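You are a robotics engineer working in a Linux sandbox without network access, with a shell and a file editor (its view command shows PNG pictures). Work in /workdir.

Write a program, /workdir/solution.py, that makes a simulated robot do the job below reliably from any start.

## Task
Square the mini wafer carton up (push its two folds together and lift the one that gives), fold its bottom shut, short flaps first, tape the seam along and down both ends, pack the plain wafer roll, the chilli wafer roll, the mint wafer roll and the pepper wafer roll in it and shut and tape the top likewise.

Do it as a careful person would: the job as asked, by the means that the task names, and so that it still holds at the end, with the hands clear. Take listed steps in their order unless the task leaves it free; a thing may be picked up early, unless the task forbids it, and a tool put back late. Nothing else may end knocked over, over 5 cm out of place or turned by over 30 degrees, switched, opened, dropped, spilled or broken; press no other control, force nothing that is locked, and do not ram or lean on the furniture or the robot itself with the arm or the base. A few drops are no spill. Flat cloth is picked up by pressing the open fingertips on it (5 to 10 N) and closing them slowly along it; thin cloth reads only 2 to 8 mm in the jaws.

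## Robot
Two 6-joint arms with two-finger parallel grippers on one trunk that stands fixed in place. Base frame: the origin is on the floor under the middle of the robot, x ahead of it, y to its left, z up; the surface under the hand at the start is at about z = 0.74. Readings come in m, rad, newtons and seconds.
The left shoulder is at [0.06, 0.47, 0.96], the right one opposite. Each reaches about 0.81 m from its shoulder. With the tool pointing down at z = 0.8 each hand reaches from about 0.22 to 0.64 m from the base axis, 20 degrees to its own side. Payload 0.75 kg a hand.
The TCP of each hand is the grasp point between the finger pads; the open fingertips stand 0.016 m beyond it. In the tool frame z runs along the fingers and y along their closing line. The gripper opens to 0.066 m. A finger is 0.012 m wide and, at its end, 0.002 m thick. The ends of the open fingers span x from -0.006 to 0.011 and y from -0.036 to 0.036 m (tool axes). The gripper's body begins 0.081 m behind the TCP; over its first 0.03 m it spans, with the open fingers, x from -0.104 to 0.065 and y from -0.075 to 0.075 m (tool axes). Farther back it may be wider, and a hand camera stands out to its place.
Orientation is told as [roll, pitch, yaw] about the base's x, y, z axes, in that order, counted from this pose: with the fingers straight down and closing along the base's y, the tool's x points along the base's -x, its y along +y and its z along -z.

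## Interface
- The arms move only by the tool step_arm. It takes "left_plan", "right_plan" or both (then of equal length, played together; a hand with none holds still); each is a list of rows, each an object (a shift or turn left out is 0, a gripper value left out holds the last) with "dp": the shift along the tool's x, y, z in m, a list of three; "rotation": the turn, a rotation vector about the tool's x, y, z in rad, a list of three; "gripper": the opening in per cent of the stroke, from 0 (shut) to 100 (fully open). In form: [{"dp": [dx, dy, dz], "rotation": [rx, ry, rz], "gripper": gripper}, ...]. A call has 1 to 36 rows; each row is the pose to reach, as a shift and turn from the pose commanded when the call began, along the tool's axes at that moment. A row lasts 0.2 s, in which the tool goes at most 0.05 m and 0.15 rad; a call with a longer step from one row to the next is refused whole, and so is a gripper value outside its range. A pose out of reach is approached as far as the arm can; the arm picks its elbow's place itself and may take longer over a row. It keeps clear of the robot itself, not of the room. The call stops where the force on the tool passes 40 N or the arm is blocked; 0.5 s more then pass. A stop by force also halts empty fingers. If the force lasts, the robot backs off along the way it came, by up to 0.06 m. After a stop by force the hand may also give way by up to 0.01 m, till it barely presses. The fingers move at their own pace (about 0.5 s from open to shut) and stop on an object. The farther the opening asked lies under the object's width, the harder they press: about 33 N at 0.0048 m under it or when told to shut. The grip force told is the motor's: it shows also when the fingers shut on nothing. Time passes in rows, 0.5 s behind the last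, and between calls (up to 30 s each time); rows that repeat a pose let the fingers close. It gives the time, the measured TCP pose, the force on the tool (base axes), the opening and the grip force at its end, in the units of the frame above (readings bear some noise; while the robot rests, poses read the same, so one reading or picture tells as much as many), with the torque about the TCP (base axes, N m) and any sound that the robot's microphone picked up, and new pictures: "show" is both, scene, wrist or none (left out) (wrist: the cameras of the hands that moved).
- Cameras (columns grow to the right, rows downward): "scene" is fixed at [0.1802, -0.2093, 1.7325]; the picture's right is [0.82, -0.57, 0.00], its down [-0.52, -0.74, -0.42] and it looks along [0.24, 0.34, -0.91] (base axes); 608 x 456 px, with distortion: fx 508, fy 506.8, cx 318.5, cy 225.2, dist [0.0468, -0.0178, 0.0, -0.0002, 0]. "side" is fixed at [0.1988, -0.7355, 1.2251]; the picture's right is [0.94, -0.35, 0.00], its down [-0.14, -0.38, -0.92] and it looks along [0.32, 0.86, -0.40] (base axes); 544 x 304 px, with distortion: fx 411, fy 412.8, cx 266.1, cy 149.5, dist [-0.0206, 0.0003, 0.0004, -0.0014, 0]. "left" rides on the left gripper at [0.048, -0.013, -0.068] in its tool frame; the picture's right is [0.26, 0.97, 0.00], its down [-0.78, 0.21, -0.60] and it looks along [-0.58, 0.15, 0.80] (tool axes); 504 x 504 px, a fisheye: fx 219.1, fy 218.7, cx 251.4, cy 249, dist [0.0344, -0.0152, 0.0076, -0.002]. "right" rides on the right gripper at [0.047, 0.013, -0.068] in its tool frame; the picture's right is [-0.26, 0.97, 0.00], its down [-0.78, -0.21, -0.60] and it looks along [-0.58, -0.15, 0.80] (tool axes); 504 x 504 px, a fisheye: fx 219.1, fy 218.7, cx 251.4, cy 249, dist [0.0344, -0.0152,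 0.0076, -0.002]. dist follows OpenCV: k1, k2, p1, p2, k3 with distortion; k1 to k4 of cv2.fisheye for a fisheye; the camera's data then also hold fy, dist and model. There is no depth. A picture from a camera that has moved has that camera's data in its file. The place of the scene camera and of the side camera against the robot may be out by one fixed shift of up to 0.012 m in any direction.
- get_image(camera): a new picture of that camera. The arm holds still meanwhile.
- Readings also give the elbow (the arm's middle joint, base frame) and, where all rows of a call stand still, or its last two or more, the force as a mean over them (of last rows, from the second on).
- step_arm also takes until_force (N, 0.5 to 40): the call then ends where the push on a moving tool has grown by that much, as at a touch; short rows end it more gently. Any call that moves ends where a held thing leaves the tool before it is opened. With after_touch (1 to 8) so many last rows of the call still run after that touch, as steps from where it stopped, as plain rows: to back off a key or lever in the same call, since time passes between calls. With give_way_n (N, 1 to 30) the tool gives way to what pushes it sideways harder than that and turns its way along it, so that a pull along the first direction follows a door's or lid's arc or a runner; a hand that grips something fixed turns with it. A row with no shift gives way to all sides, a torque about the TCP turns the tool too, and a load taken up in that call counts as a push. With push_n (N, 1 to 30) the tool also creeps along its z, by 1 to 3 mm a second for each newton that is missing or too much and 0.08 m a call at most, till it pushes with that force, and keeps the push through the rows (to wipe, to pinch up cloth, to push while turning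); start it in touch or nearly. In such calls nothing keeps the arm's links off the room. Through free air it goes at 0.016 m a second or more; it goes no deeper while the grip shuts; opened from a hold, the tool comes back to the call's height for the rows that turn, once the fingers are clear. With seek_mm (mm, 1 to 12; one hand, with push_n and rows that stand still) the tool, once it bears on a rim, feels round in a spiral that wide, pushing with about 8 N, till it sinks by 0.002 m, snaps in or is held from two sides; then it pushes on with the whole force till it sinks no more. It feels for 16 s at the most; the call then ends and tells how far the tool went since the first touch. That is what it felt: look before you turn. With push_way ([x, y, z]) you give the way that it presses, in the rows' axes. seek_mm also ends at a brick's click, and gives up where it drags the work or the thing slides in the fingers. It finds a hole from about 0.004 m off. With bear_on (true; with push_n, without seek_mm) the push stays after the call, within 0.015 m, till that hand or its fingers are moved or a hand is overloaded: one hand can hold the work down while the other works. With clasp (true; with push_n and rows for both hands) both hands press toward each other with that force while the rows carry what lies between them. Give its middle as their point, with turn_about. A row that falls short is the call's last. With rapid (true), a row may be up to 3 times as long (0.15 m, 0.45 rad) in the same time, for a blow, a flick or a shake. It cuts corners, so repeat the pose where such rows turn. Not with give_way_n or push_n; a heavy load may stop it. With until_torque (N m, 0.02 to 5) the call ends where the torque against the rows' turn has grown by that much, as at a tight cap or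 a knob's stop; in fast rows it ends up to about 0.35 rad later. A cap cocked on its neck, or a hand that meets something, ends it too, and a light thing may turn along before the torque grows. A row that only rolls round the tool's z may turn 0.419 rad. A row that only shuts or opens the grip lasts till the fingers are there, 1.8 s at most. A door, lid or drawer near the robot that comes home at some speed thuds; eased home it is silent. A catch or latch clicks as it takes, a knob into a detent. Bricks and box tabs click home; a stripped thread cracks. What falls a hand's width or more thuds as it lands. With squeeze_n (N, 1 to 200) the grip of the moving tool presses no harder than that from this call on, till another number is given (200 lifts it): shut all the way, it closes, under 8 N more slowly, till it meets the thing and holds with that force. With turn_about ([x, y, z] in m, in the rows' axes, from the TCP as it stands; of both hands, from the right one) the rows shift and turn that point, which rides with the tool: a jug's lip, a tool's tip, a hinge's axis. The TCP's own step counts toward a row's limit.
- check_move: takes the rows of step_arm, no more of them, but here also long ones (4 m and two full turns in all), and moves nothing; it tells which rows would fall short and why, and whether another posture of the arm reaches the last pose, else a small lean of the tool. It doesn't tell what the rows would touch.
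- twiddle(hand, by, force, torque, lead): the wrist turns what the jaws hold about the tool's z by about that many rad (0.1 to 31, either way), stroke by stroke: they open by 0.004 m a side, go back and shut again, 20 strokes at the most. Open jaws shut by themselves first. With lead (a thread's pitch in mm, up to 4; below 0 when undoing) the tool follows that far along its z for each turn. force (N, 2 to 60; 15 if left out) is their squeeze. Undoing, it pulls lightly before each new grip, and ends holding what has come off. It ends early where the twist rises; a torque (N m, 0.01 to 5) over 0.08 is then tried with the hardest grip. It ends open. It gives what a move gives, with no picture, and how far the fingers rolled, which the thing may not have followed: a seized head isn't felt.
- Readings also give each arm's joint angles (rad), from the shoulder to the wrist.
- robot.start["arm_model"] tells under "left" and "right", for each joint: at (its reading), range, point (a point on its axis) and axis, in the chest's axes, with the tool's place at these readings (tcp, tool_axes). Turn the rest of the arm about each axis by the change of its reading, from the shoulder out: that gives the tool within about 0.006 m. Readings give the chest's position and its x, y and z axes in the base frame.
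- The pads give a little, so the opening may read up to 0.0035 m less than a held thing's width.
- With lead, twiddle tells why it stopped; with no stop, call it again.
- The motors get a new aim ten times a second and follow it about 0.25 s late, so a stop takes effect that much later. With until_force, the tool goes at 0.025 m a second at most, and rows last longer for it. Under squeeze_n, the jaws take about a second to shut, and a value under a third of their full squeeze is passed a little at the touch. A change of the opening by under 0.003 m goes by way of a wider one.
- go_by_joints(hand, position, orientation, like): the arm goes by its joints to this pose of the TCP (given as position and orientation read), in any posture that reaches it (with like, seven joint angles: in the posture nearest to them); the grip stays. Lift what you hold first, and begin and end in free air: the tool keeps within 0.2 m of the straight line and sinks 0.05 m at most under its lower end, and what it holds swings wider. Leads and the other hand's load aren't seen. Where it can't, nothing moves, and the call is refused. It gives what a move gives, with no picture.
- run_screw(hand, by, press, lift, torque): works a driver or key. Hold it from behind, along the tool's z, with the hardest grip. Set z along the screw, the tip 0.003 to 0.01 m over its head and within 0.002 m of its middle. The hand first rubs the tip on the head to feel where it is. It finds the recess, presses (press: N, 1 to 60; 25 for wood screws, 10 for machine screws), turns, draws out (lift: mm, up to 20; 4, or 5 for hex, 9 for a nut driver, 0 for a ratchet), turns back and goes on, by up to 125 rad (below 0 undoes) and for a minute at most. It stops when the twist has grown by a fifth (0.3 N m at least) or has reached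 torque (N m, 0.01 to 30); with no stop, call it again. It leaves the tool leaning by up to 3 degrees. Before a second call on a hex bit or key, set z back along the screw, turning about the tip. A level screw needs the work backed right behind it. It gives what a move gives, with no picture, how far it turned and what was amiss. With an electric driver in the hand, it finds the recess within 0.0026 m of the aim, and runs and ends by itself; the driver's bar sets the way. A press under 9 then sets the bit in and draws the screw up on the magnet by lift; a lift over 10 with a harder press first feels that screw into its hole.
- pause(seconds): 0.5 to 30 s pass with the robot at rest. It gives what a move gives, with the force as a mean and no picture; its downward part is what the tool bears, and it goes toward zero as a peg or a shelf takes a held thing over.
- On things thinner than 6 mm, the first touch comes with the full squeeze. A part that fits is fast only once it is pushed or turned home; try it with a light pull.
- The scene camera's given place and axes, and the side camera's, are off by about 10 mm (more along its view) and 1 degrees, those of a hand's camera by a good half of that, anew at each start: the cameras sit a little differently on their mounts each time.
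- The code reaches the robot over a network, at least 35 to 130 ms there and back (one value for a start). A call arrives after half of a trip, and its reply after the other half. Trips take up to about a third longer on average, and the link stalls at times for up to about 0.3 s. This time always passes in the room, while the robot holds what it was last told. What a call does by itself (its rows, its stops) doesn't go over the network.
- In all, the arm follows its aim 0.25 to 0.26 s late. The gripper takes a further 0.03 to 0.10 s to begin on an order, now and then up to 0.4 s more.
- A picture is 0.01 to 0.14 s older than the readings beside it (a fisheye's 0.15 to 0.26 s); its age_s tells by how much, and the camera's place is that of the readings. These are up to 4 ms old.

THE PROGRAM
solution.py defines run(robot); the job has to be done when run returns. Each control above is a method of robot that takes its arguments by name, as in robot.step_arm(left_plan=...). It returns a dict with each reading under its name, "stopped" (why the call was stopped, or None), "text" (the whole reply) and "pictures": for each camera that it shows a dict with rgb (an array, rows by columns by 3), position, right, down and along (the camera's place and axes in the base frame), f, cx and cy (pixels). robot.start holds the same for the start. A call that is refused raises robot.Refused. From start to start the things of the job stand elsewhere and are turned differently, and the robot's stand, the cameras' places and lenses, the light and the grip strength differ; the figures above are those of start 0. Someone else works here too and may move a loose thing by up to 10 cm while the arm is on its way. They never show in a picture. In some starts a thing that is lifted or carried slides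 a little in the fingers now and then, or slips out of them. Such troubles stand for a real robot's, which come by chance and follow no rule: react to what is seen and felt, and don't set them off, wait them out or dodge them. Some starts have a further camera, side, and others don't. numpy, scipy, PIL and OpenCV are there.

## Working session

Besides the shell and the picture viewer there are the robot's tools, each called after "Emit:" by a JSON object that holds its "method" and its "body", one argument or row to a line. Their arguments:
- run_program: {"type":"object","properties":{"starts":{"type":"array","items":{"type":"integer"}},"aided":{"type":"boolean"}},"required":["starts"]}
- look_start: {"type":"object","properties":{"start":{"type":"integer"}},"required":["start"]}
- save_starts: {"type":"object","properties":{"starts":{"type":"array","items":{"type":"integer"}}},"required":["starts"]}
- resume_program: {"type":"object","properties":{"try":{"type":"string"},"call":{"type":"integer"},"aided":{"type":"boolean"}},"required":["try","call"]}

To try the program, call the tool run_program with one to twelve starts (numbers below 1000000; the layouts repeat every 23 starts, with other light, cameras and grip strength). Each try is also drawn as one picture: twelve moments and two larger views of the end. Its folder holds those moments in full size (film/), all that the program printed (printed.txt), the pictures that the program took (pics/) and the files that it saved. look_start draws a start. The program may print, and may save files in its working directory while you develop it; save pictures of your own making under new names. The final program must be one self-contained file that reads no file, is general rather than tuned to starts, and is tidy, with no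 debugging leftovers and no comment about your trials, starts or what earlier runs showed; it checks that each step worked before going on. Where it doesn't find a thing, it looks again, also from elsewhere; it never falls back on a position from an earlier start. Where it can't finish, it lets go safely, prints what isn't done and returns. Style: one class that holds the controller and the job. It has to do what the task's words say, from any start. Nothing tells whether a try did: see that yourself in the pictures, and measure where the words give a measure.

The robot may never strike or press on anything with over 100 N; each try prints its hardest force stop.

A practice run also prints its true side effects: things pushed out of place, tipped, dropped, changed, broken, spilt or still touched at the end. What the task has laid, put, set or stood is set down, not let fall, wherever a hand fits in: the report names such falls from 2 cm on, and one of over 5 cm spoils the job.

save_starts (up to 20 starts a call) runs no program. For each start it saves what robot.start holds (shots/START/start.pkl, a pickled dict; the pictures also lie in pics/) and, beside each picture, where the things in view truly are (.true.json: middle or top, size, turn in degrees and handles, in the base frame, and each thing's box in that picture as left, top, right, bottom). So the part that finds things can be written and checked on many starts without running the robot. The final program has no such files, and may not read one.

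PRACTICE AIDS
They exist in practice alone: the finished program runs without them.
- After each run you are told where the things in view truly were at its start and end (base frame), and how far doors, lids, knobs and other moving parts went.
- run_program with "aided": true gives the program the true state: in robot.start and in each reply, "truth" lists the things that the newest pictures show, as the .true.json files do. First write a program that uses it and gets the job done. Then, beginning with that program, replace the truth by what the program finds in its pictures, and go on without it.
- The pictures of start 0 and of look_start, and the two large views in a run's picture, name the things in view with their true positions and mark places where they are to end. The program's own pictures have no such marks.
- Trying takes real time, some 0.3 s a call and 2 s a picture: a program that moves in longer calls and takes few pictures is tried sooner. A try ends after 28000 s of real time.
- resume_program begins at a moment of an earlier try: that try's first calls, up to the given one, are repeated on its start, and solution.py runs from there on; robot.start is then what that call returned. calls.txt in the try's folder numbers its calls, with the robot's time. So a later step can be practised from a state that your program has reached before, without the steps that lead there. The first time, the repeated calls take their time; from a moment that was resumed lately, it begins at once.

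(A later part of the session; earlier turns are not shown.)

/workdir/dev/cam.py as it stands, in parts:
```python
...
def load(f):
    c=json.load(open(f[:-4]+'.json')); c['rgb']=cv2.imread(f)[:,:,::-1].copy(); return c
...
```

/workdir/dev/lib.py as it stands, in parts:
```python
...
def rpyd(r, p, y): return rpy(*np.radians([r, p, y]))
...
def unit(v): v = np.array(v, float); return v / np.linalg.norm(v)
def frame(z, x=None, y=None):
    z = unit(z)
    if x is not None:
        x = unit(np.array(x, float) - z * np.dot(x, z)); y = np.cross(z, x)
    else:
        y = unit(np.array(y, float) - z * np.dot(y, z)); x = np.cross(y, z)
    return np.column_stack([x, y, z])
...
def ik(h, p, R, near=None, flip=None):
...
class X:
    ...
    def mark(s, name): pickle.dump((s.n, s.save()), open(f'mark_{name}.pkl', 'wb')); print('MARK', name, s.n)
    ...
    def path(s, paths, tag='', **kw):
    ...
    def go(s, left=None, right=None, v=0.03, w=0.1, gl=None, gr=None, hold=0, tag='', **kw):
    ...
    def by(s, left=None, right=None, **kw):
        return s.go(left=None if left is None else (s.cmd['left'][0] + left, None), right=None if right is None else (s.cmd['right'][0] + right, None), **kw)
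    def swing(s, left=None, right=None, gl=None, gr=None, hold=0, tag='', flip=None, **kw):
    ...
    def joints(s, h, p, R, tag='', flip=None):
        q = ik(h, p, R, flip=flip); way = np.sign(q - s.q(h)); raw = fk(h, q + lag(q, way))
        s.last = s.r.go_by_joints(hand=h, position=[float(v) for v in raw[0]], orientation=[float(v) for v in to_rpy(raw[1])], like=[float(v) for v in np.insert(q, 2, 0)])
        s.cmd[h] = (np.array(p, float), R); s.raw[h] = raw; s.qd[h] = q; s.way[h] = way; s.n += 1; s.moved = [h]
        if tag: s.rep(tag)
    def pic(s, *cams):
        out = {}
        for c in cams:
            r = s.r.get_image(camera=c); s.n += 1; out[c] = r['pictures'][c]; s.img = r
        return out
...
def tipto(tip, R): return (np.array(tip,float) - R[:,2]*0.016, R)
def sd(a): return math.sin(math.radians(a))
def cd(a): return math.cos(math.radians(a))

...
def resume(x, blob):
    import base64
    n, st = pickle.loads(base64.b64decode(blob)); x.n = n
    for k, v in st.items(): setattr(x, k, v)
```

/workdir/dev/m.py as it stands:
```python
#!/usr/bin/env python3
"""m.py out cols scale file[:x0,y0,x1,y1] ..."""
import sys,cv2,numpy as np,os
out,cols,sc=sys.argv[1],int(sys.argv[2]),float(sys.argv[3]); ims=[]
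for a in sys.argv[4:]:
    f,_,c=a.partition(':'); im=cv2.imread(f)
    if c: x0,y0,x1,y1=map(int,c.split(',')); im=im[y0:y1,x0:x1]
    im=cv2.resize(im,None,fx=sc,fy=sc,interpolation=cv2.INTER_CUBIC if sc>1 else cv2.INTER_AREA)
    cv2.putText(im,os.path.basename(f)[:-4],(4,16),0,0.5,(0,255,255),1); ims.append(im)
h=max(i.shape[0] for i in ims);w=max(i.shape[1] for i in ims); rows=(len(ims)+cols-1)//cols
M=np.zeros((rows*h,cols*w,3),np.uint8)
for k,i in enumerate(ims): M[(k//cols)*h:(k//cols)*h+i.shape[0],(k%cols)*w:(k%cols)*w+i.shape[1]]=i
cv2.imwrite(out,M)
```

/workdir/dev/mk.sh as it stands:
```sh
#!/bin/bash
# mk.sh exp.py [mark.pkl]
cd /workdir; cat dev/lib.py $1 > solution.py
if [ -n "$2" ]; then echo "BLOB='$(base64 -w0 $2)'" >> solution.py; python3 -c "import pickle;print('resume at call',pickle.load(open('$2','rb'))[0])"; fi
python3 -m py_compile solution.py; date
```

View /workdir/start0/pics/000_scene.png

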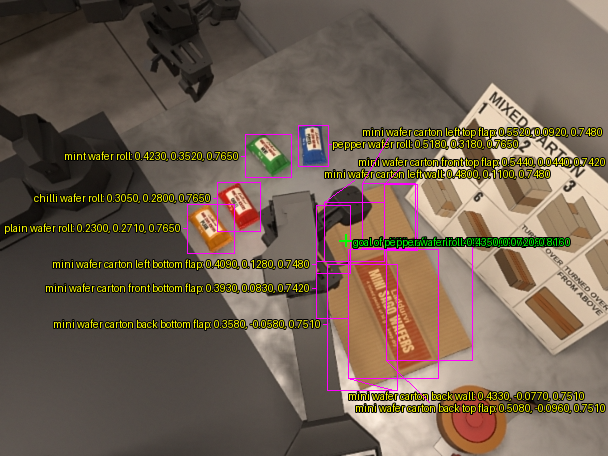

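```bash
cd /workdir && ls runs/008_start15 runs/008_start15/pics runs/009_start15 runs/009_start15/pics && cat runs/008_start15/printed.txt && cat runs/009_start15/printed.txt; cat runs/008_start15/calls.txt | head -40
```

```text
runs/008_start15:
calls.txt
film
film.png
pics
printed.txt
solution.py
truth.jsonl

runs/008_start15/pics:
000_left.json
000_left.png
000_right.json
000_right.png
000_scene.json
000_scene.png
000_side.json
000_side.png
002_side.json
002_side.png
008_right.json
008_right.png
011_side.json
011_side.png
012_right.json
012_right.png
015_side.json
015_side.png
021_right.json
021_right.png
024_side.json
024_side.png
025_right.json
025_right.png

runs/009_start15:
calls.txt
film
film.png
pics
printed.txt
solution.py
truth.jsonl

runs/009_start15/pics:
026_side.json
026_side.png
028_side.json
028_side.png
031_side.json
031_side.png
033_side.json
033_side.png
036_scene.json
036_scene.png
037_side.json
037_side.png
040_side.json
040_side.png
#2  walls r/b/l ?/178/2 bottom f/b/l/r 0/0/0/? top f/b/l/r 0/0/0/? | C [0.365, 0.032, 0.742] yaw -90.0 tilt 0
#5 [6.0] down |l 0.364,0.176,0.758 e=3,-2,5 eR=-0.1,-0.6,-0.0 F=1.7,-0.6,1.0 g=0.1/16 |r 0.363,-0.248,0.759 e=2,5,6 eR=1.2,-0.5,0.0 F=0.6,0.5,0.9 g=0.0/15
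#6 [8.5] in STOP=stopped in row 10 (left hand): the force on the tool passed its limit at 40 N (the readings are from after the |l 0.370,0.163,0.758 e=9,21,5 eR=1.1,0.0,1.3 F=-10.8,30.6,23.2 g=0.1/16 |r 0.364,-0.234,0.757 e=3,-19,4 eR=-1.1,0.8,-1.1 F=-7.5,-25.2,13.3 g=0.0/16
#8 [11.4] lift |r 0.357,-0.232,0.774 e=-4,-19,-17 eR=-2.7,2.0,-1.0 F=-0.4,-12.9,-2.8 g=0.0/16
#9  walls r/b/l ?/178/2 bottom f/b/l/r 0/0/0/? top f/b/l/r 0.1/0/0/? | C [0.367, 0.035, 0.748] yaw -91.0 tilt 2
#13  walls r/b/l ?/178/2 bottom f/b/l/r 0.2/0/0/? top f/b/l/r 0.1/0/0/? | C [0.371, 0.039, 0.742] yaw -90.0 tilt 0
#16 [18.8] down |l 0.368,0.183,0.758 e=1,-2,5 eR=-0.4,-0.4,-0.2 F=0.1,0.5,1.5 g=0.1/16 |r 0.367,-0.249,0.763 e=0,3,5 eR=0.8,-0.5,0.4 F=-0.3,-0.9,1.7 g=0.0/16
#17 [21.6] in STOP=stopped in row 10 (left hand): the force on the tool passed its limit at 40 N (the readings are from after the |l 0.373,0.169,0.758 e=6,20,5 eR=0.8,0.1,1.3 F=-10.2,30.4,22.0 g=0.1/16 |r 0.373,-0.234,0.760 e=6,-19,2 eR=-0.5,-0.5,-1.1 F=-7.5,-29.1,13.4 g=0.0/16
#19 [24.5] lift |r 0.366,-0.230,0.781 e=-1,-17,-15 eR=-1.7,1.5,-1.0 F=-0.5,-15.0,-2.2 g=0.0/16
#20  walls r/b/l 10.4/169.6/10.4 bottom f/b/l/r 0.2/0/0/0.1 top f/b/l/r ?/0/0/? | C [0.375, 0.041, 0.743] yaw -91.0 tilt 0
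{'left': (array([0.3699, 0.1577, 0.7537]), array([[-1.    ,  0.    ,  0.    ],
       [ 0.    ,  0.9272, -0.3746],
       [ 0.    , -0.3746, -0.9272]])), 'right': (array([ 0.3668, -0.213 ,  0.7964]), array([[-1.    ,  0.    ,  0.    ],
       [ 0.    ,  0.9063,  0.4226],
       [ 0.    ,  0.4226, -0.9063]]))}
#1 [26.2] arc25 |l 0.374,0.170,0.758 e=4,12,4 eR=0.9,0.1,1.5 F=-1.6,6.0,5.8 g=0.1/16 |r 0.369,-0.224,0.803 e=-1,-15,-13 eR=-1.5,1.4,-0.8 F=-0.8,-12.7,-0.6 g=0.0/16
#2  walls r/b/l ?/160.6/19.4 bottom f/b/l/r 0.2/0/0/0.1 top f/b/l/r 0.1/0/0/? | C [0.376, 0.041, 0.743] yaw -91.0 tilt 0
#3 [28.7] arc45 |l 0.375,0.172,0.757 e=5,14,4 eR=1.0,0.1,1.5 F=-2.9,8.8,8.6 g=0.1/15 |r 0.376,-0.195,0.851 e=6,-16,-4 eR=-1.0,0.2,-1.2 F=-2.5,-17.1,9.0 g=0.0/15
#4  walls r/b/l ?/138.5/41.5 bottom f/b/l/r 0.2/0/0/0.1 top f/b/l/r 0.1/0/0/? | C [0.378, 0.041, 0.743] yaw -90.0 tilt 1
#5 [30.9] arc60 |l 0.375,0.172,0.757 e=5,15,4 eR=1.1,0.1,1.5 F=-3.2,7.4,8.5 g=0.1/15 |r 0.378,-0.157,0.882 e=8,-8,5 eR=0.3,-0.8,-1.3 F=-1.9,-11.1,11.8 g=0.0/16
#6  walls r/b/l 61.4/118.7/61.4 bottom f/b/l/r 0.2/0/0/0.1 top f/b/l/r 0.1/0/0/? | C [0.379, 0.041, 0.743] yaw -90.0 tilt 1
#7 [33.0] arc75 |l 0.378,0.176,0.758 e=8,19,4 eR=1.0,0.5,3.0 F=-3.4,16.9,6.9 g=0.1/16 |r 0.381,-0.134,0.893 e=11,-20,3 eR=-1.2,-0.7,-1.2 F=-6.5,-24.4,8.8 g=0.0/15
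#8  walls r/b/l 70.3/109.7/70.3 bottom f/b/l/r 0.2/0/0/0.1 top f/b/l/r 0.4/0/0/? | C [0.383, 0.042, 0.743] yaw -90.0 tilt 1
#9 [36.5] back |r 0.370,-0.233,0.883 e=0,1,-7 eR=-0.4,0.5,0.1 F=3.3,2.1,-1.1 g=0.0/16
#11  walls r/b/l 20.4/159.6/20.4 bottom f/b/l/r 0.2/0/0/0.1 top f/b/l/r 0.4/0/0/? | C [0.377, 0.04, 0.742] yaw -91.0 tilt 0
#12  walls r/b/l ?/159.6/20.4 bottom f/b/l/r 0.2/0/0/0.1 top f/b/l/r 0.4/0/0/? | C [0.377, 0.039, 0.742] yaw -91.0 tilt 0
1 2.2 s step_arm
2 2.3 s get_image
3 3.6 s step_arm
4 4.4 s step_arm
5 6.0 s step_arm
6 8.5 s step_arm
7 8.6 s get_image
8 11.4 s step_arm
9 11.5 s get_image
10 11.7 s get_image
11 13.1 s step_arm
12 14.5 s step_arm
13 14.6 s get_image
14 16.1 s step_arm
15 17.2 s step_arm
16 18.8 s step_arm
17 21.6 s step_arm
18 21.7 s get_image
19 24.5 s step_arm
20 24.6 s get_image
21 24.8 s get_image
```

```bash
cd /workdir && ls tmp | head -50; python3 dev/m.py tmp/a.png 2 1.3 runs/009_start15/pics/033_side.png runs/009_start15/pics/037_side.png runs/009_start15/pics/036_scene.png shots/15/pics/000_side.png
```

```text
a.png
b.png
mont.py
s0_left.png
s0_right.png
s0_scene.png
s0_side.png
sc0.png
sc12.png
sc18.png
sc6.png
```

View /workdir/tmp/a.png

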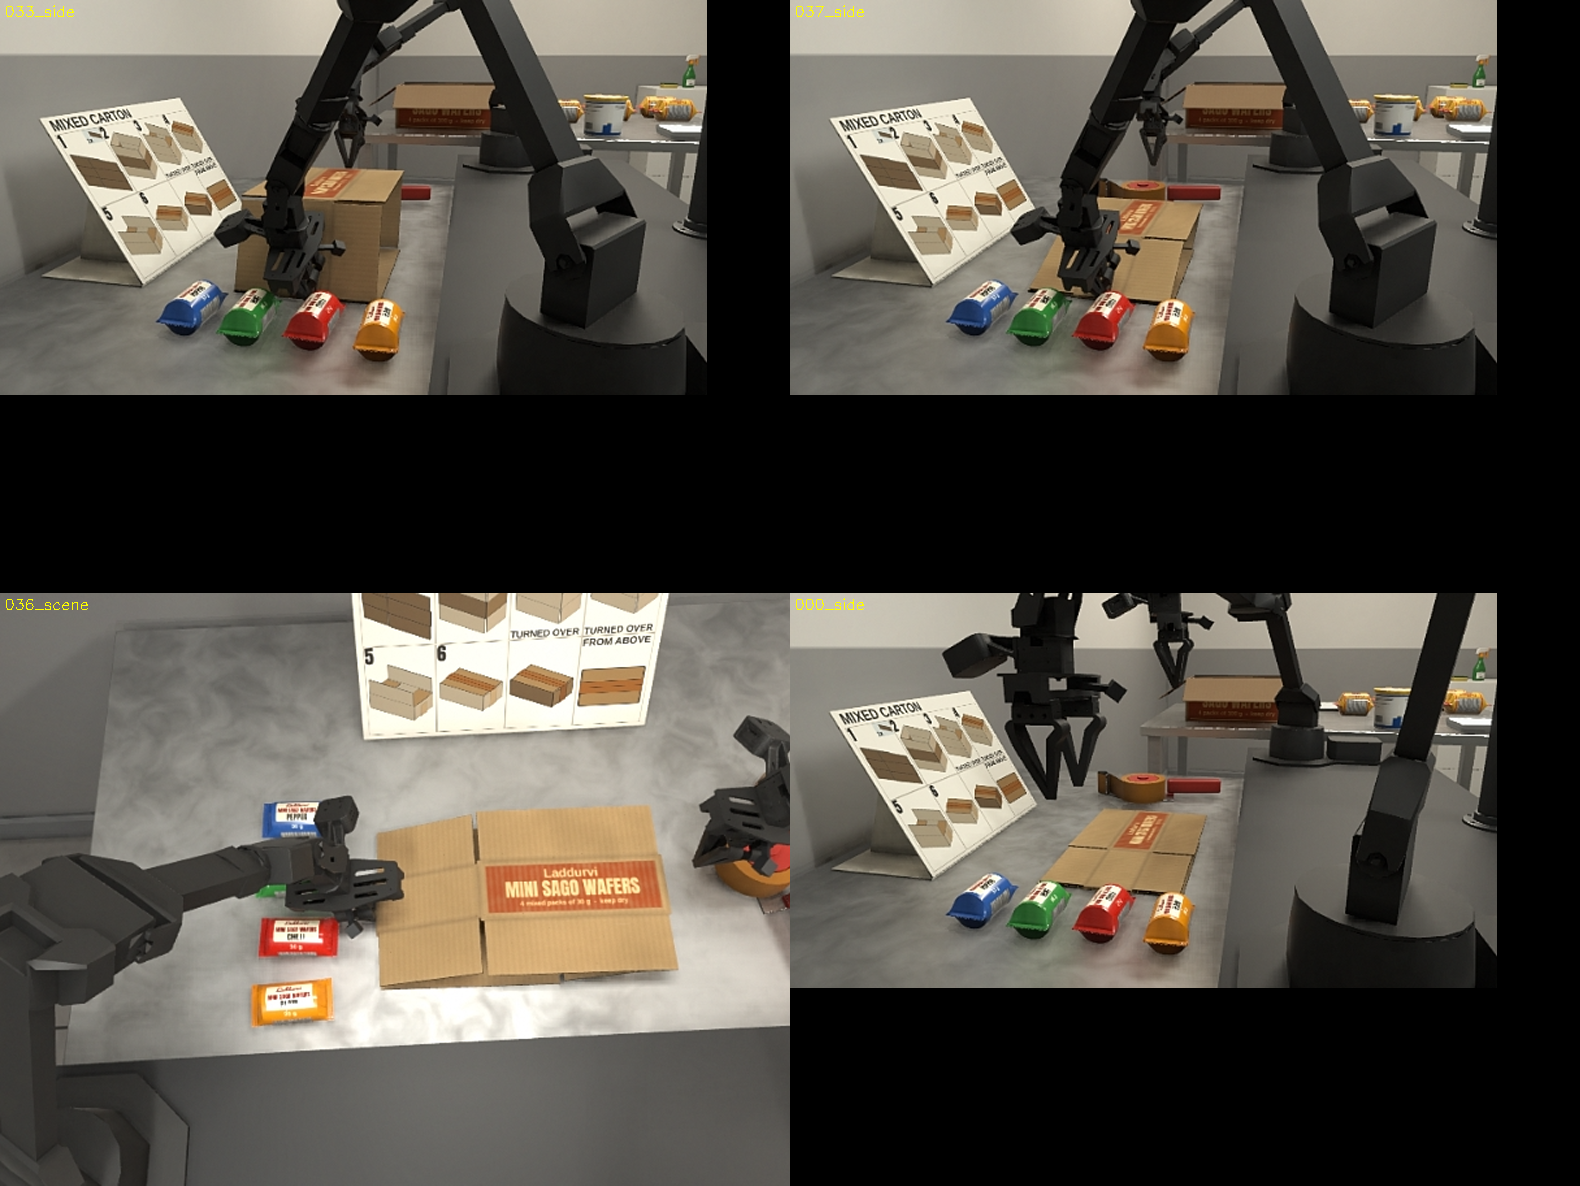

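```bash
cd /workdir && ls runs/003_start7/pics runs/004_start15/pics | grep png | tr '\n' ' '; cat runs/003_start7/printed.txt | head -30; python3 - <<'E'
import json
for f in ['shots/7/pics/000_side.true.json','shots/7/pics/000_scene.true.json','shots/1/pics/000_scene.true.json']:
    for t in json.load(open(f))['things']:
        if 'tape' in t['name'] or 'gun' in t['name']: print(t)
E
```

```text
000_left.png 000_right.png 000_scene.png 000_side.png 002_right.png 003_scene.png 005_right.png 006_side.png 008_right.png 011_right.png 015_right.png 017_right.png 021_right.png 022_scene.png 000_left.png 000_right.png 000_scene.png 000_side.png 003_right.png 006_right.png 011_right.png 016_right.png 021_right.png 026_right.png ['Refused', 'start']
[3.0] a stop=None
   l p=[0.3303 0.3007 0.9525] e=[0.3 0.7 2.5] eR=[-0.  -0.4 -0. ] F=[0.1, 1.6, 1.0] g=0.066/0.2
   r p=[ 0.3305 -0.3574  0.9259] e=[ 0.5  2.6 -4.1] eR=[0.5 0.9 0.1] F=[3.0, 2.3, 0.2] g=0.066/0.1
   T: left joints allow a turn about the tool's z of: [3.491, -2.443] | right joints allow a turn about the tool's z of: [2.618, -3.316]
time: 3.0
left_position: [0.3303, 0.3007, 0.9525]
left_orientation: [0.0, -0.007, 0.0]
left_wrist_force: [0.1, 1.6, 1.0]
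left_mean force: [-0.5, 0.8, 0.94]
left_moment: [0.03, 0.08, -0.02]
left_finger_gap: 0.066
left_finger_force: 0.2
left_joint angles: [0.562, -0.068, 0.0, 2.018, -0.003, 1.185, 0.562]
left_elbow: [0.09, 0.4514, 1.2657]
right_position: [0.3305, -0.3574, 0.9259]
right_orientation: [0.009, 0.016, 0.002]
right_wrist_force: [3.0, 2.3, 0.2]
right_mean force: [3.24, 1.28, -0.21]
right_moment: [-0.01, 0.07, 0.05]
right_finger_gap: 0.066
right_finger_force: 0.1
right_joint angles: [0.384, -0.099, 0.0, 2.15, 0.016, 1.103, 0.374]
right_elbow: [0.0891, -0.4587, 1.2645]
left joints allow a turn about the tool's z of: [3.491, -2.443]
right joints allow a turn about the tool's z of: [2.618, -3.316]
chest position: [0.0001, -0.0002, 0.9599]
chest axes: [[1.0, 0.0, 0.0], [0.0, 1.0, 0.0], [0.0, 0.0, 1.0]]
dict_keys(['stopped', 'text', 'time', 'left_position', 'left_orientation', 'left_wrist_force', 'left_mean force', 'left_moment', 'left_finger_gap', 'left_finger_force', 'left_joint angles', 'left_elbow', 'right_position', 'right_orientation', 'right_wrist_force', 'right_mean force', 'right_moment', 'right_finger_gap', 'right_finger_force', 'right_joint angles', 'right_elbow', "left joints allow a turn about the tool's z of", "right joints allow a turn about the tool's z of", 'chest position', 'chest axes', 'truth', 'pictures'])
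dict_keys(['stopped', 'text', 'taken', 'truth', 'pictures']) taken
{'name': 'red tape gun', 'centre': [0.434, -0.326, 0.769], 'size': [0.307, 0.125, 0.058], 'yaw': 10.0, 'tilt': 0, 'foot_top_z': [0.74, 0.798], 'handles': [[0.345, -0.359, 0.769]], 'box': [369, 41, 461, 117]}
```

```bash
cd /workdir && P=runs/003_start7/pics; python3 dev/m.py tmp/a.png 3 1.0 $P/002_right.png $P/005_right.png $P/008_right.png $P/011_right.png $P/015_right.png $P/017_right.png; cat runs/003_start7/solution.py | tail -30
```

```text
        s.cmd[h] = (np.array(p, float), R); s.n += 1
        if tag: s.rep(tag)
    def pic(s, *cams):
        out = {}
        for c in cams:
            r = s.r.get_image(camera=c); s.n += 1; out[c] = r['pictures'][c]; s.img = r
        return out
    def truth(s, key='', cam='scene'):
        r = s.r.get_image(camera=cam); s.n += 1; T = r.get('truth', []); T = T['things'] if isinstance(T, dict) else T
        o = []
        for t in T:
            n = t['name'].replace('mini wafer carton', 'C')
            if 'now' in t: o.append(f"{n[2:]}={t['now']}")
            elif 'roll' not in n or key == 'all': o.append(f"\n     {n}: " + str({k: v for k, v in t.items() if k not in ('name', 'box')}) + '\n    ')
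        print('   TRUTH', ' '.join(o)); return {t['name']: t for t in T}
def run(robot):
    x = X(robot)
    print([m for m in dir(robot) if not m.startswith('_')])
    x.go(right=([0.33,-0.36,0.93], rpyd(0,0,0)), left=([0.33,0.3,0.95],rpyd(0,0,0)), tag='a', hold=2)
    print(x.last['text']); print(x.last.keys())
    x.pic('right'); print(x.img.keys(), x.img['text'])
    x.truth()
    x.go(right=([0.44,-0.36,0.86], rpyd(0,0,0)), tag='b', hold=2); x.pic('right','side')
    x.go(right=([0.33,-0.38,0.86], rpyd(0,0,0)), tag='c', hold=2); x.pic('right')
    x.go(right=([0.42,-0.41,0.84], rpyd(20,0,70)), tag='d', hold=2); x.pic('right')
    x.go(right=([0.42,-0.41,0.9], rpyd(0,0,0)), tag='e', hold=2)
    x.go(right=([0.45,-0.29,0.84], rpyd(0,0,-90)), tag='f', hold=2); x.pic('right')
    x.go(right=([0.35,-0.29,0.84], rpyd(0,0,-90)), tag='g', hold=2); x.pic('right')
    x.go(right=([0.45,-0.2,0.95], rpyd(0,0,0)), tag='h', hold=2)
    x.go(right=([0.56,-0.08,0.95], rpyd(0,-20,0)), tag='i', hold=2); x.pic('right','scene')
```

View /workdir/tmp/a.png

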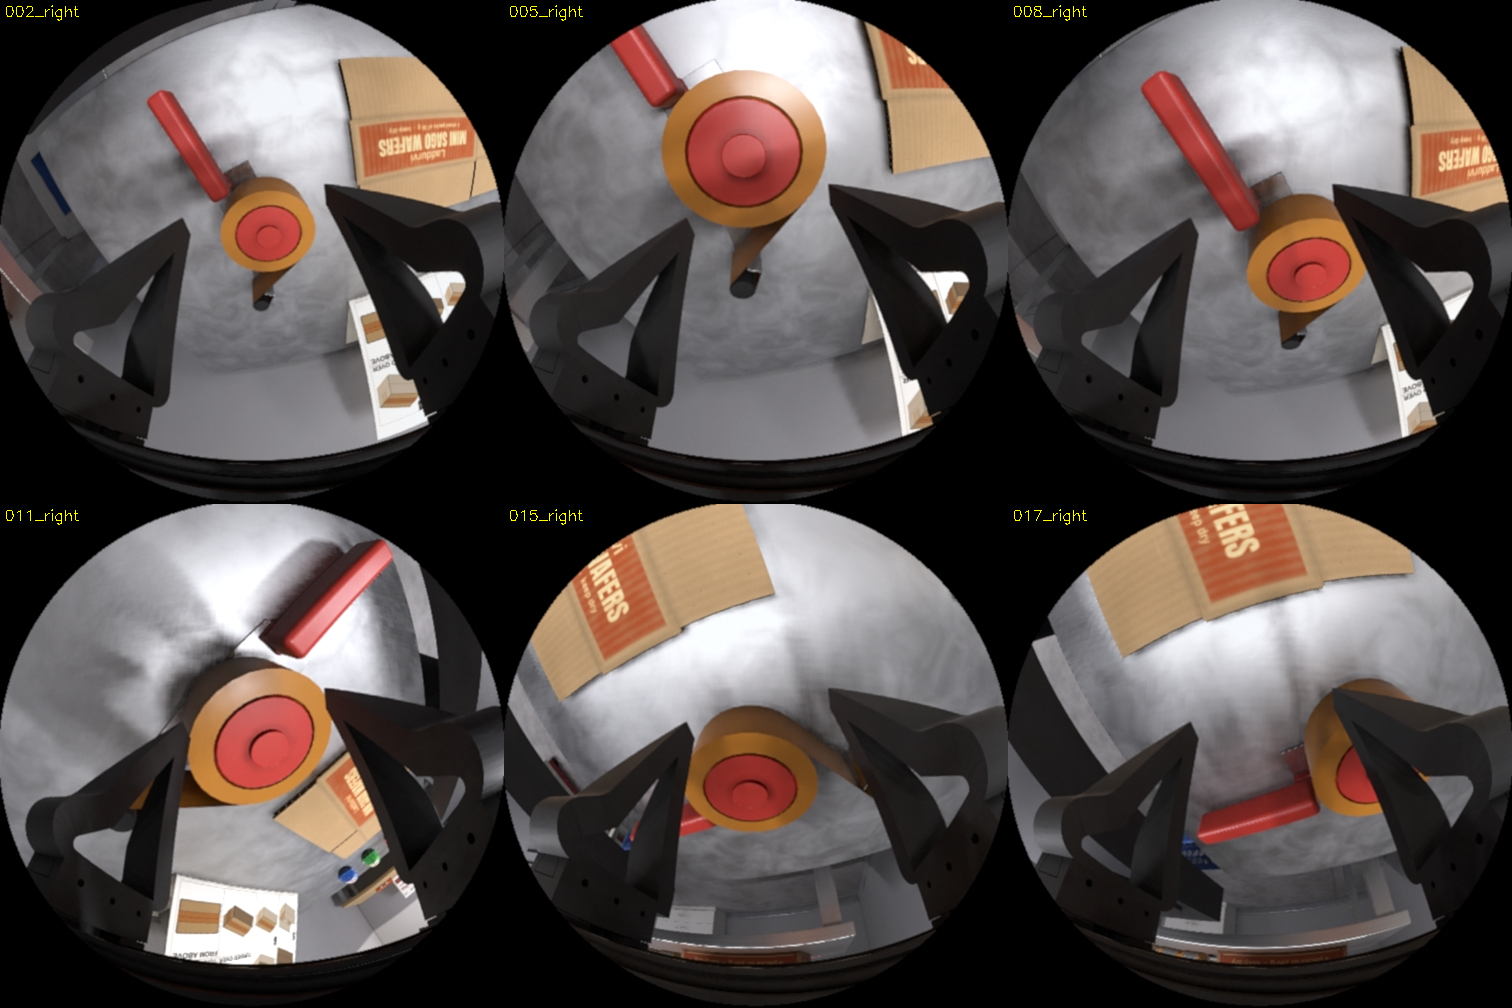

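```bash
cd /workdir && cat > tmp/ik1.py <<'E'
import sys; sys.path.insert(0,'dev')
from lib import *
def gunpose(P,u,psi,ag=0.04,flip=False,gam=0):
    u=unit(u); a=-Z*cd(psi)-u*sd(psi); b=-u*cd(psi)+Z*sd(psi); c=np.cross(a,b)
    p=np.array(P)-(0.231-ag)*a+0.030*b
    z=-c*cd(gam)+a*sd(gam)
    return p,frame(z,y=-b if flip else b)
for az in (180,165,150):
  u=np.array([cd(az),sd(az),0]); C=np.array([0.44,-0.02,0.825])
  for flip in (False,True):
    for gam in (0,25):
      print('az',az,'flip',flip,'gam',gam)
      for s,dz,psi in ((-0.132,-0.05,-30),(-0.12,0.012,0),(0,0.012,0),(0.12,0.012,30),(0.132,-0.05,70)):
        p,R=gunpose(C+u*s+Z*dz,u,psi,flip=flip,gam=gam)
        print('   ',p.round(2),*[None if (q:=ik('right',p,R,flip=f)) is None else np.degrees(q).round(0) for f in (0,1)])
E
python3 tmp/ik1.py | head -50
```

```text
az 180 flip False gam 0
    [ 0.69 -0.02  0.93] None None
    [ 0.59 -0.02  1.03] [25. 59. 38. 93. 65. 83.] [ 25.  59.  38. -87. -65. -97.]
    [ 0.47 -0.02  1.03] [ 31.  34.  85. 107.  63.  57.] [  31.   34.   85.  -73.  -63. -123.]
    [ 0.25 -0.02  1.02] [ 53.  11. 128. 135.  58.  -2.] [ 53.  11. 128. -45. -58. 178.]
    [ 0.14 -0.02  0.87] [ 73.  36. 137. 162.  83. -68.] [ 73.  36. 137. -18. -83. 112.]
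az 180 flip False gam 25
    [ 0.69 -0.02  0.93] None None
    [ 0.59 -0.02  1.03] None None
    [ 0.47 -0.02  1.03] [33. 30. 75. 70. 54. 89.] [  33.   30.   75. -110.  -54.  -91.]
    [ 0.25 -0.02  1.02] [ 61.  -0. 124. 129.  19.  11.] [  61.   -0.  124.  -51.  -19. -169.]
    [ 0.14 -0.02  0.87] [  90.   30.  137. -155.   70.  -77.] [ 90.  30. 137.  25. -70. 103.]
az 180 flip True gam 0
    [ 0.69 -0.02  0.93] None None
    [ 0.59 -0.02  1.03] [ 25.  59.  38.  93.  65. -97.] [ 25.  59.  38. -87. -65.  83.]
    [ 0.47 -0.02  1.03] [  31.   34.   85.  107.   63. -123.] [ 31.  34.  85. -73. -63.  57.]
    [ 0.25 -0.02  1.02] [ 53.  11. 128. 135.  58. 178.] [ 53.  11. 128. -45. -58.  -2.]
    [ 0.14 -0.02  0.87] [ 73.  36. 137. 162.  83. 112.] [ 73.  36. 137. -18. -83. -68.]
az 180 flip True gam 25
    [ 0.69 -0.02  0.93] None None
    [ 0.59 -0.02  1.03] None None
    [ 0.47 -0.02  1.03] [ 33.  30.  75.  70.  54. -91.] [  33.   30.   75. -110.  -54.   89.]
    [ 0.25 -0.02  1.02] [  61.   -0.  124.  129.   19. -169.] [ 61.  -0. 124. -51. -19.  11.]
    [ 0.14 -0.02  0.87] [  90.   30.  137. -155.   70.  103.] [ 90.  30. 137.  25. -70. -77.]
az 165 flip False gam 0
    [ 0.68 -0.09  0.93] [ 18.  79.  16.  94.  57. 113.] [ 18.  79.  16. -86. -57. -67.]
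    [ 0.58 -0.06  1.03] [ 25.  42.  71. 108.  54.  61.] [  25.   42.   71.  -72.  -54. -119.]
    [ 0.47 -0.03  1.03] [ 35.  27.  98. 124.  51.  43.] [  35.   27.   98.  -56.  -51. -137.]
    [0.26 0.03 1.02] [ 65.  14. 122. 166.  48. -20.] [ 65.  14. 122. -14. -48. 160.]
    [0.15 0.06 0.87] [  84.   40.  121. -171.   71.  -73.] [ 84.  40. 121.   9. -71. 107.]
az 165 flip False gam 25
    [ 0.68 -0.09  0.93] None None
    [ 0.58 -0.06  1.03] [ 26.  39.  59.  64.  49. 101.] [  26.   39.   59. -116.  -49.  -79.]
    [ 0.47 -0.03  1.03] [36. 22. 88. 75. 36. 90.] [  36.   22.   88. -105.  -36.  -90.]
    [0.26 0.03 1.02] [  72.    7.  115. -137.   14.  -71.] [ 72.   7. 115.  43. -14. 109.]
    [0.15 0.06 0.87] [  95.   38.  114. -129.   62.  -94.] [ 95.  38. 114.  51. -62.  86.]
az 165 flip True gam 0
    [ 0.68 -0.09  0.93] [ 18.  79.  16.  94.  57. -67.] [ 18.  79.  16. -86. -57. 113.]
    [ 0.58 -0.06  1.03] [  25.   42.   71.  108.   54. -119.] [ 25.  42.  71. -72. -54.  61.]
    [ 0.47 -0.03  1.03] [  35.   27.   98.  124.   51. -137.] [ 35.  27.  98. -56. -51.  43.]
    [0.26 0.03 1.02] [ 65.  14. 122. 166.  48. 160.] [ 65.  14. 122. -14. -48. -20.]
    [0.15 0.06 0.87] [  84.   40.  121. -171.   71.  107.] [ 84.  40. 121.   9. -71. -73.]
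az 165 flip True gam 25
    [ 0.68 -0.09  0.93] None None
    [ 0.58 -0.06  1.03] [ 26.  39.  59.  64.  49. -79.] [  26.   39.   59. -116.  -49.  101.]
    [ 0.47 -0.03  1.03] [ 36.  22.  88.  75.  36. -90.] [  36.   22.   88. -105.  -36.   90.]
    [0.26 0.03 1.02] [  72.    7.  115. -137.   14.  109.] [ 72.   7. 115.  43. -14. -71.]
    [0.15 0.06 0.87] [  95.   38.  114. -129.   62.   86.] [ 95.  38. 114.  51. -62. -94.]
az 150 flip False gam 0
    [ 0.66 -0.15  0.93] [ 17.  52.  72. 121.  53.  75.] [  17.   52.   72.  -59.  -53. -105.]
```

```bash
cd /workdir && cat >> dev/lib.py <<'E'
def gunpose(P,u,psi,ag=0.04):
    u=unit(u); a=-Z*cd(psi)-u*sd(psi); b=-u*cd(psi)+Z*sd(psi); c=np.cross(a,b)
    return np.array(P)-(0.231-ag)*a+0.030*b,frame(-c,y=b)
def guntruth(x,cams=('right',)):
    for c in cams:
        r=x.r.get_image(camera=c); x.n+=1; L=r.get('truth',[]); L=L['things'] if isinstance(L,dict) else L
        for t in L:
            if 'tape' in t['name']: print('  ',c,{k:v for k,v in t.items() if k not in ('box','size')})
E
cat > dev/e2.py <<'E'
def run(robot):
    x = X(robot)
    H=np.array([0.295,-0.409,0.769]); a=np.array([cd(10),sd(10),0]); G=H+0.04*a; RG=rpyd(0,0,10)
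    x.joints('right',G+Z*0.12,RG); x.joints('left',[0.40,0.10,0.92],frame([0,-sd(35),-cd(35)],x=[0,0.5,-1]))
    guntruth(x)
    x.go(right=(G-Z*0.005,RG),v=0.02,hold=2,tag='down'); x.pic('right')
    x.go(gr=0,hold=3,tag='grip'); guntruth(x); x.mark('grip')
    x.by(right=[0,0,0.05],v=0.01,hold=3,tag='lift'); print(x.last['right_moment']); guntruth(x,('right','side'))
    x.by(right=[0.03,0.05,0.1],v=0.02,hold=3,tag='lift2'); print(x.last['right_moment']); guntruth(x,('right','side'))
    x.swing(right=gunpose([0.44,-0.15,0.85],-EX,0),hold=3,tag='hang'); print(x.last['right_moment']); guntruth(x,('right','side','left','scene'))
    x.mark('hang')
E
dev/mk.sh dev/e2.py
```

```text
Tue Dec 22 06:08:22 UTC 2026
```

Emit:
{"method": "run_program", "body": {
  "starts": [15],
  "aided": true
}}

```text
start 15: the program ran to its end; ended at 20 s after 18 calls; force stops 0; side effects: tape gun is still touched; picture: runs/013_start15/film.png
truly, at the start (base frame, m): mini wafer carton middle [0.365, 0.032, 0.742], turned -90.0 degrees; plain wafer roll middle [0.25, 0.27, 0.765], turned -88.0 degrees; mini wafer carton inside top [0.33, 0.032, 0.816], turned -90.0 degrees; chilli wafer roll middle [0.336, 0.262, 0.765], turned -93.0 degrees; mint wafer roll middle [0.422, 0.27, 0.765], turned -89.0 degrees; pepper wafer roll middle [0.508, 0.262, 0.765], turned -92.0 degrees; mini wafer carton front bottom flap middle [0.287, 0.032, 0.742], turned to 0.0 degrees (shut 90.0, open 0.0); mini wafer carton back bottom flap middle [0.287, -0.112, 0.751], turned to 0.0 degrees (shut 90.0, open 0.0); mini wafer carton left bottom flap middle [0.291, 0.08, 0.748], turned to 0.0 degrees (shut 90.0, open 0.0); mini wafer carton back wall middle [0.365, -0.112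, 0.751], turned to 178.0 degrees (shut 90.0, open 0.0); mini wafer carton left wall middle [0.365, 0.08, 0.748], turned to 2.0 degrees (shut 90.0, open 0.0); mini wafer carton front top flap middle [0.443, 0.032, 0.742], turned to 0.0 degrees (shut 90.0, open 0.0); mini wafer carton back top flap middle [0.443, -0.112, 0.751], turned to 0.0 degrees (shut 90.0, open 0.0); mini wafer carton left top flap middle [0.439, 0.08, 0.748], turned to 0.0 degrees (shut 90.0, open 0.0)
truly, at the end (base frame, m): mini wafer carton middle [0.333, 0.08, 0.742], turned -81.0 degrees; plain wafer roll middle [0.25, 0.27, 0.765], turned -88.0 degrees; mini wafer carton inside top [0.298, 0.074, 0.816], turned -81.0 degrees; chilli wafer roll middle [0.336, 0.262, 0.765], turned -93.0 degrees; mint wafer roll middle [0.422, 0.27, 0.765], turned -89.0 degrees; pepper wafer roll middle [0.508, 0.262, 0.765], turned -92.0 degrees; red tape gun middle [0.492, -0.125, 0.986], turned 88.0 degrees; mini wafer carton left top flap middle [0.398, 0.138, 0.748], turned to 0.0 degrees (shut 90.0, open 0.0); mini wafer carton front top flap middle [0.409, 0.092, 0.742], turned to 0.0 degrees (shut 90.0, open 0.0); mini wafer carton left wall middle [0.325, 0.127, 0.748], turned to 2.0 degrees (shut 90.0, open 0.0); mini wafer carton left bottom flap middle [0.252, 0.116, 0.748], turned to 0.0 degrees (shut 90.0, open 0.0); mini wafer carton back top flap middle [0.431, -0.052, 0.751], turned to 0.1 degrees (shut 90.0, open 0.0); mini wafer carton front bottom flap middle [0.256, 0.068, 0.742], turned to 0.0 degrees (shut 90.0, open 0.0); mini wafer carton back wall middle [0.355, -0.063, 0.751], turned to 178.0 degrees (shut 90.0, open 0.0); mini wafer carton right top flap middle [0.435, -0.099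, 0.744], turned to -0.0 degrees (shut 90.0, open 0.0); mini wafer carton back bottom flap middle [0.278, -0.075, 0.751], turned to 0.0 degrees (shut 90.0, open 0.0)
truly, parts that move: mini wafer carton front bottom flap turns from 90 (shut) to 0 (open) degrees: 0 at the start, 0 to 0 on the way, 0 at the end; mini wafer carton back bottom flap turns from 90 (shut) to 0 (open) degrees: 0 at the start, 0 to 0 on the way, 0 at the end; mini wafer carton left bottom flap turns from 90 (shut) to 0 (open) degrees: 0 at the start, 0 to 0 on the way, 0 at the end; mini wafer carton back wall turns from 90 (shut) to 0 (open) degrees: 178 at the start, 178 to 178 on the way, 178 at the end; mini wafer carton left wall turns from 90 (shut) to 0 (open) degrees: 2 at the start, 2 to 2 on the way, 2 at the end; mini wafer carton front top flap turns from 90 (shut) to 0 (open) degrees: 0 at the start, 0 to 0 on the way, 0 at the end; mini wafer carton back top flap turns from 90 (shut) to 0 (open) degrees: 0 at the start, 0 to 0.1 on the way, 0.1 at the end; mini wafer carton left top flap turns from 90 (shut) to 0 (open) degrees: 0 at the start, 0 to 0 on the way, 0 at the end
   right {'name': 'red tape gun', 'centre': [0.384, -0.376, 0.769], 'yaw': 10.0, 'tilt': 0, 'foot_top_z': [0.74, 0.798], 'handles': [[0.295, -0.409, 0.769]]}
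#4 down |r 335,-402,765 e=0,-0,1 eR=0,-0,-0 F=1,1,2 g=65.9/0
#6 grip |r 334,-402,765 e=-0,-0,1 eR=0,-0,-0 F=2,1,5 g=21.9/22
   right {'name': 'red tape gun', 'centre': [0.384, -0.376, 0.769], 'yaw': 10.0, 'tilt': 0, 'foot_top_z': [0.74, 0.798], 'handles': [[0.295, -0.41, 0.769]]}
MARK grip 7
#8 lift |r 334,-403,814 e=-0,-1,-0 eR=-0,0,0 F=-0,-0,-6 g=21.9/22
[-0.17, 0.05, -0.02]
   right {'name': 'red tape gun', 'centre': [0.385, -0.375, 0.804], 'yaw': 12.0, 'tilt': 14, 'foot_top_z': [0.738, 0.869], 'handles': [[0.3, -0.411, 0.826]]}
   side {'name': 'red tape gun', 'centre': [0.385, -0.375, 0.804], 'yaw': 12.0, 'tilt': 14, 'foot_top_z': [0.738, 0.869], 'handles': [[0.3, -0.411, 0.826]]}
#11 lift2 |r 362,-353,909 e=-2,-1,-5 eR=-1,1,-0 F=1,0,-7 g=21.6/22
[-0.14, 0.19, 0.03]
   right {'name': 'red tape gun', 'centre': [0.407, -0.327, 0.874], 'yaw': 12.0, 'tilt': 40, 'foot_top_z': [0.752, 0.995], 'handles': [[0.34, -0.358, 0.934]]}
   side {'name': 'red tape gun', 'centre': [0.407, -0.327, 0.874], 'yaw': 12.0, 'tilt': 40, 'foot_top_z': [0.752, 0.995], 'handles': [[0.34, -0.358, 0.934]]}
#14 hang |r 469,-150,1032 e=-1,-0,-9 eR=-1,1,1 F=-4,-0,-3 g=21.7/22
[-0.28, 0.05, -0.07]
   right {'name': 'red tape gun', 'centre': [0.491, -0.125, 0.986], 'yaw': 88.0, 'tilt': 121, 'foot_top_z': [0.837, 1.134], 'handles': [[0.473, -0.174, 1.065]]}
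   side {'name': 'red tape gun', 'centre': [0.491, -0.125, 0.986], 'yaw': 88.0, 'tilt': 121, 'foot_top_z': [0.837, 1.134], 'handles': [[0.473, -0.174, 1.065]]}
   left {'name': 'red tape gun', 'centre': [0.491, -0.125, 0.986], 'yaw': 88.0, 'tilt': 121, 'foot_top_z': [0.837, 1.134], 'handles': [[0.473, -0.174, 1.065]]}
   scene {'name': 'red tape gun', 'centre': [0.492, -0.125, 0.986], 'yaw': 88.0, 'tilt': 121, 'foot_top_z': [0.837, 1.134], 'handles': [[0.473, -0.174, 1.065]]}
MARK hang 18
```

```bash
cd /workdir && P=runs/013_start15/pics; ls $P | grep png | tr '\n' ' '; python3 dev/m.py tmp/a.png 3 1.0 $(ls $P/*.png | grep -v 000_ | tail -9)
```

```text
000_left.png 000_right.png 000_scene.png 000_side.png 003_right.png 006_right.png 008_right.png 010_right.png 011_side.png 014_right.png 015_side.png 018_right.png 019_side.png 020_left.png 021_scene.png 
```

View /workdir/tmp/a.png

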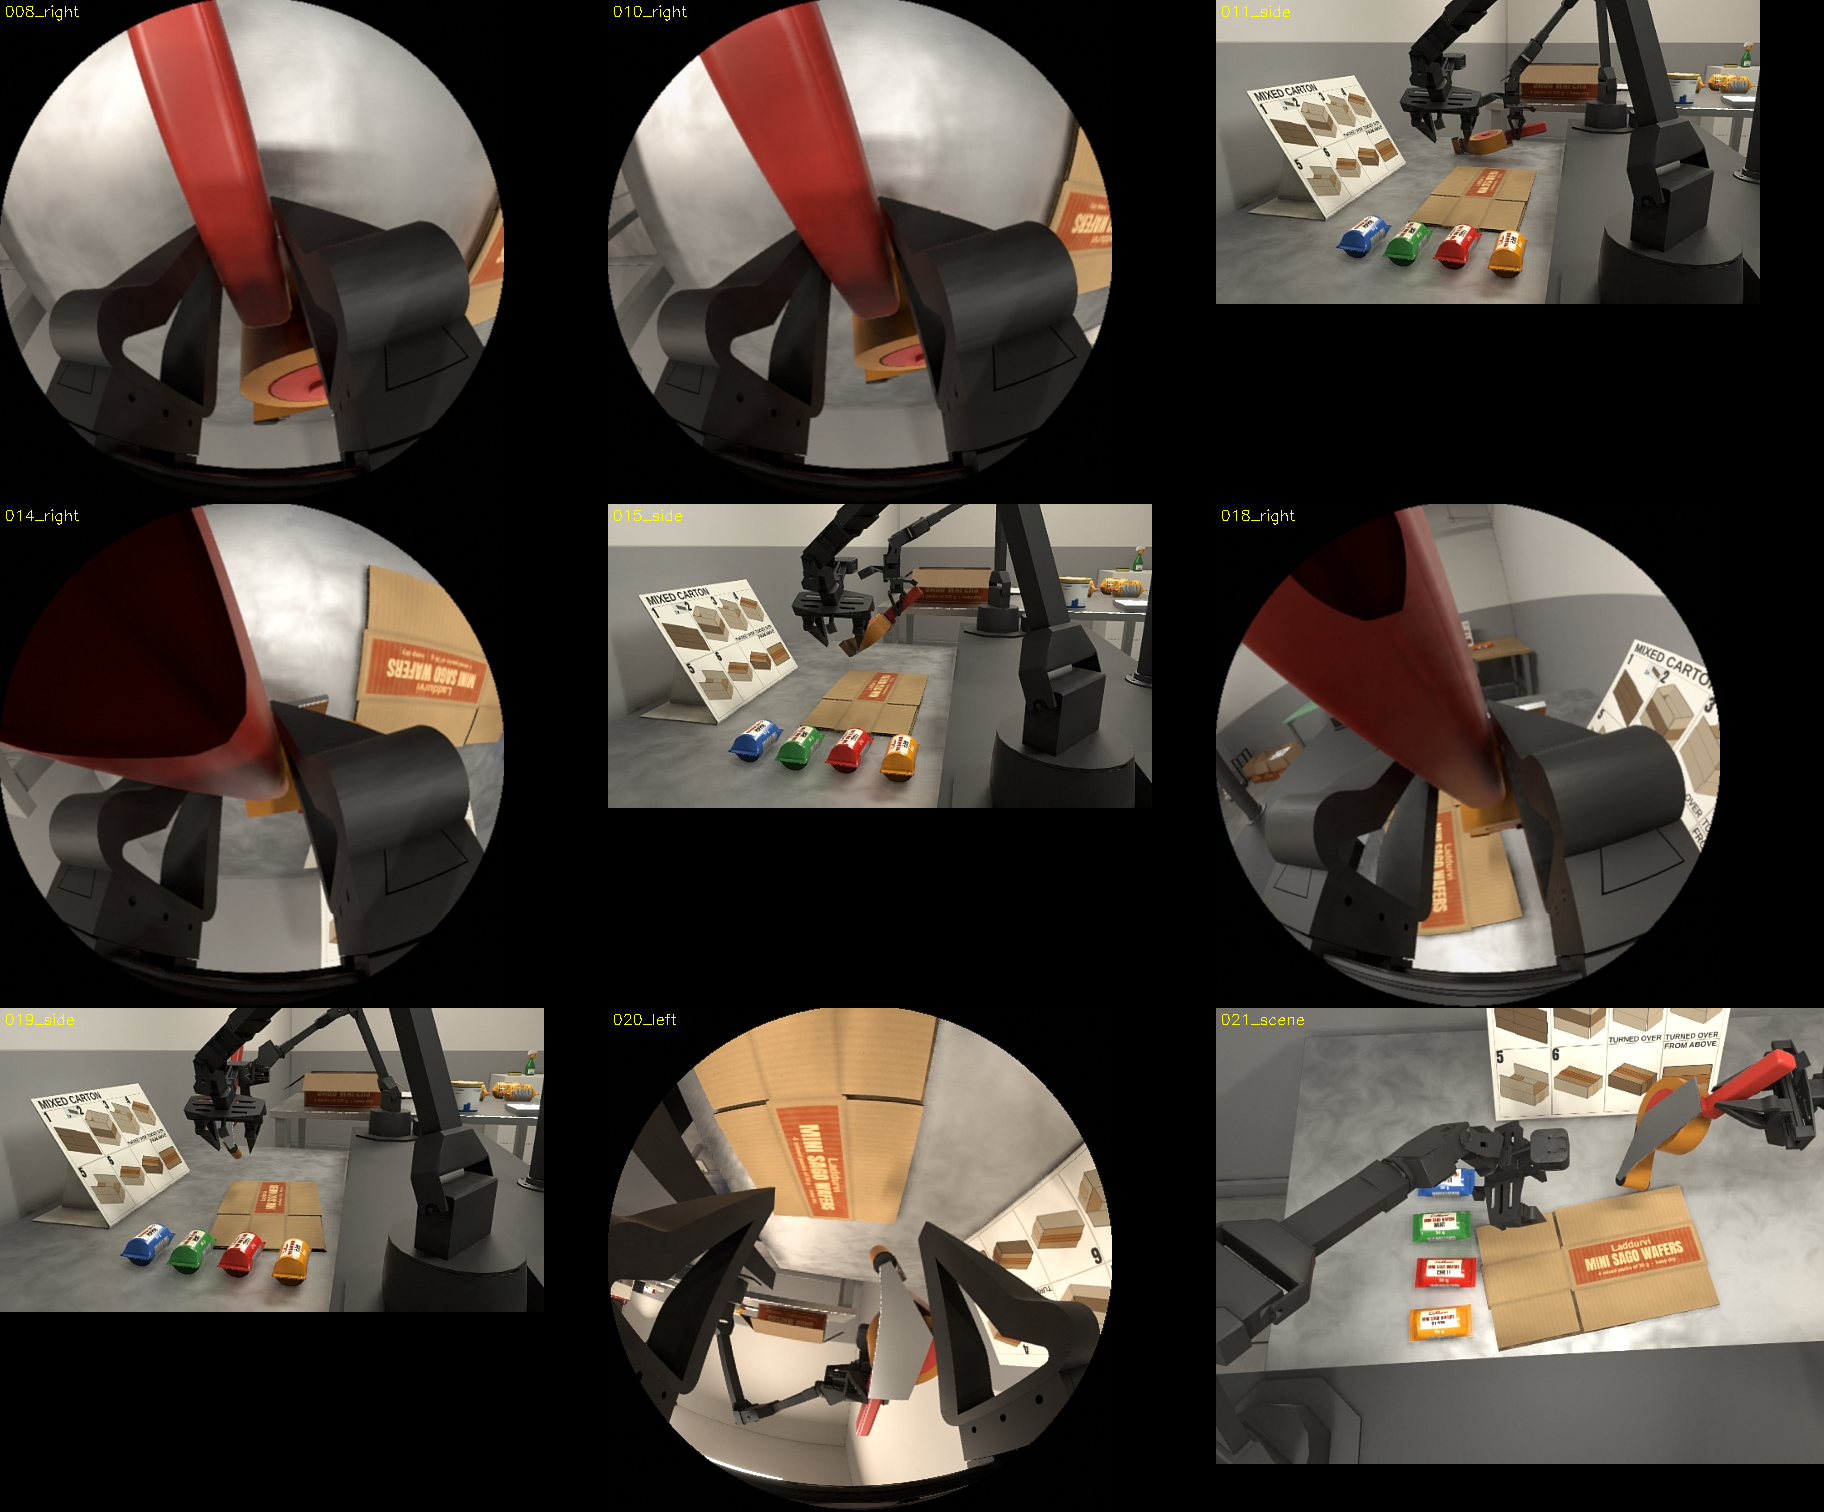

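```bash
cd /workdir && python3 - <<'E'
s=open('dev/lib.py').read()
s=s.replace("def gunpose(P,u,psi,ag=0.04):","def gunpose(P,u,psi,ag=0.04,gam=0):").replace("return np.array(P)-(0.231-ag)*a+0.030*b,frame(-c,y=b)","return np.array(P)-(0.231-ag)*a+0.030*b,frame(-c*cd(gam)+a*sd(gam),y=b)")
s=s.replace("if 'tape' in t['name']: print('  ',c,{k:v for k,v in t.items() if k not in ('box','size')})","if 'tape' in t['name'] and (c==cams[0] or 'gun' not in t['name']): print('  ',c,*[v for k,v in t.items() if k not in ('box','size')])")
open('dev/lib.py','w').write(s)
E
cat > dev/e2.py <<'E'
def run(robot):
    x = X(robot); resume(x,BLOB)
    g=lambda px,z,psi=0: gunpose([px,-0.08,z],-EX,psi,gam=31)
    RL=frame([0,-sd(25),-cd(25)],x=[0,1,0])
    x.swing(left=tipto([0.36,0.11,0.79],RL),right=g(0.44,0.80),hold=1,tag='pre'); guntruth(x,('right','left'))
    x.go(left=tipto([0.36,0.11,0.744],RL),v=0.01,hold=2,tag='hold')
    for z in (0.772,0.764,0.758,0.752):
        x.go(right=g(0.44,z),v=0.005,hold=2,tag=f'z{z}')
    guntruth(x,('left',)); x.mark('touch')
    for px in (0.42,0.38,0.34):
        x.go(right=g(px,0.752),v=0.006,hold=2,tag=f'x{px}'); print(x.last['right_moment']); guntruth(x,('left',))
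    guntruth(x,('right','scene')); x.mark('laid')
E
dev/mk.sh dev/e2.py runs/013_start15/mark_hang.pkl
```

```text
resume at call 18
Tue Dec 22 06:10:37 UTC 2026
```

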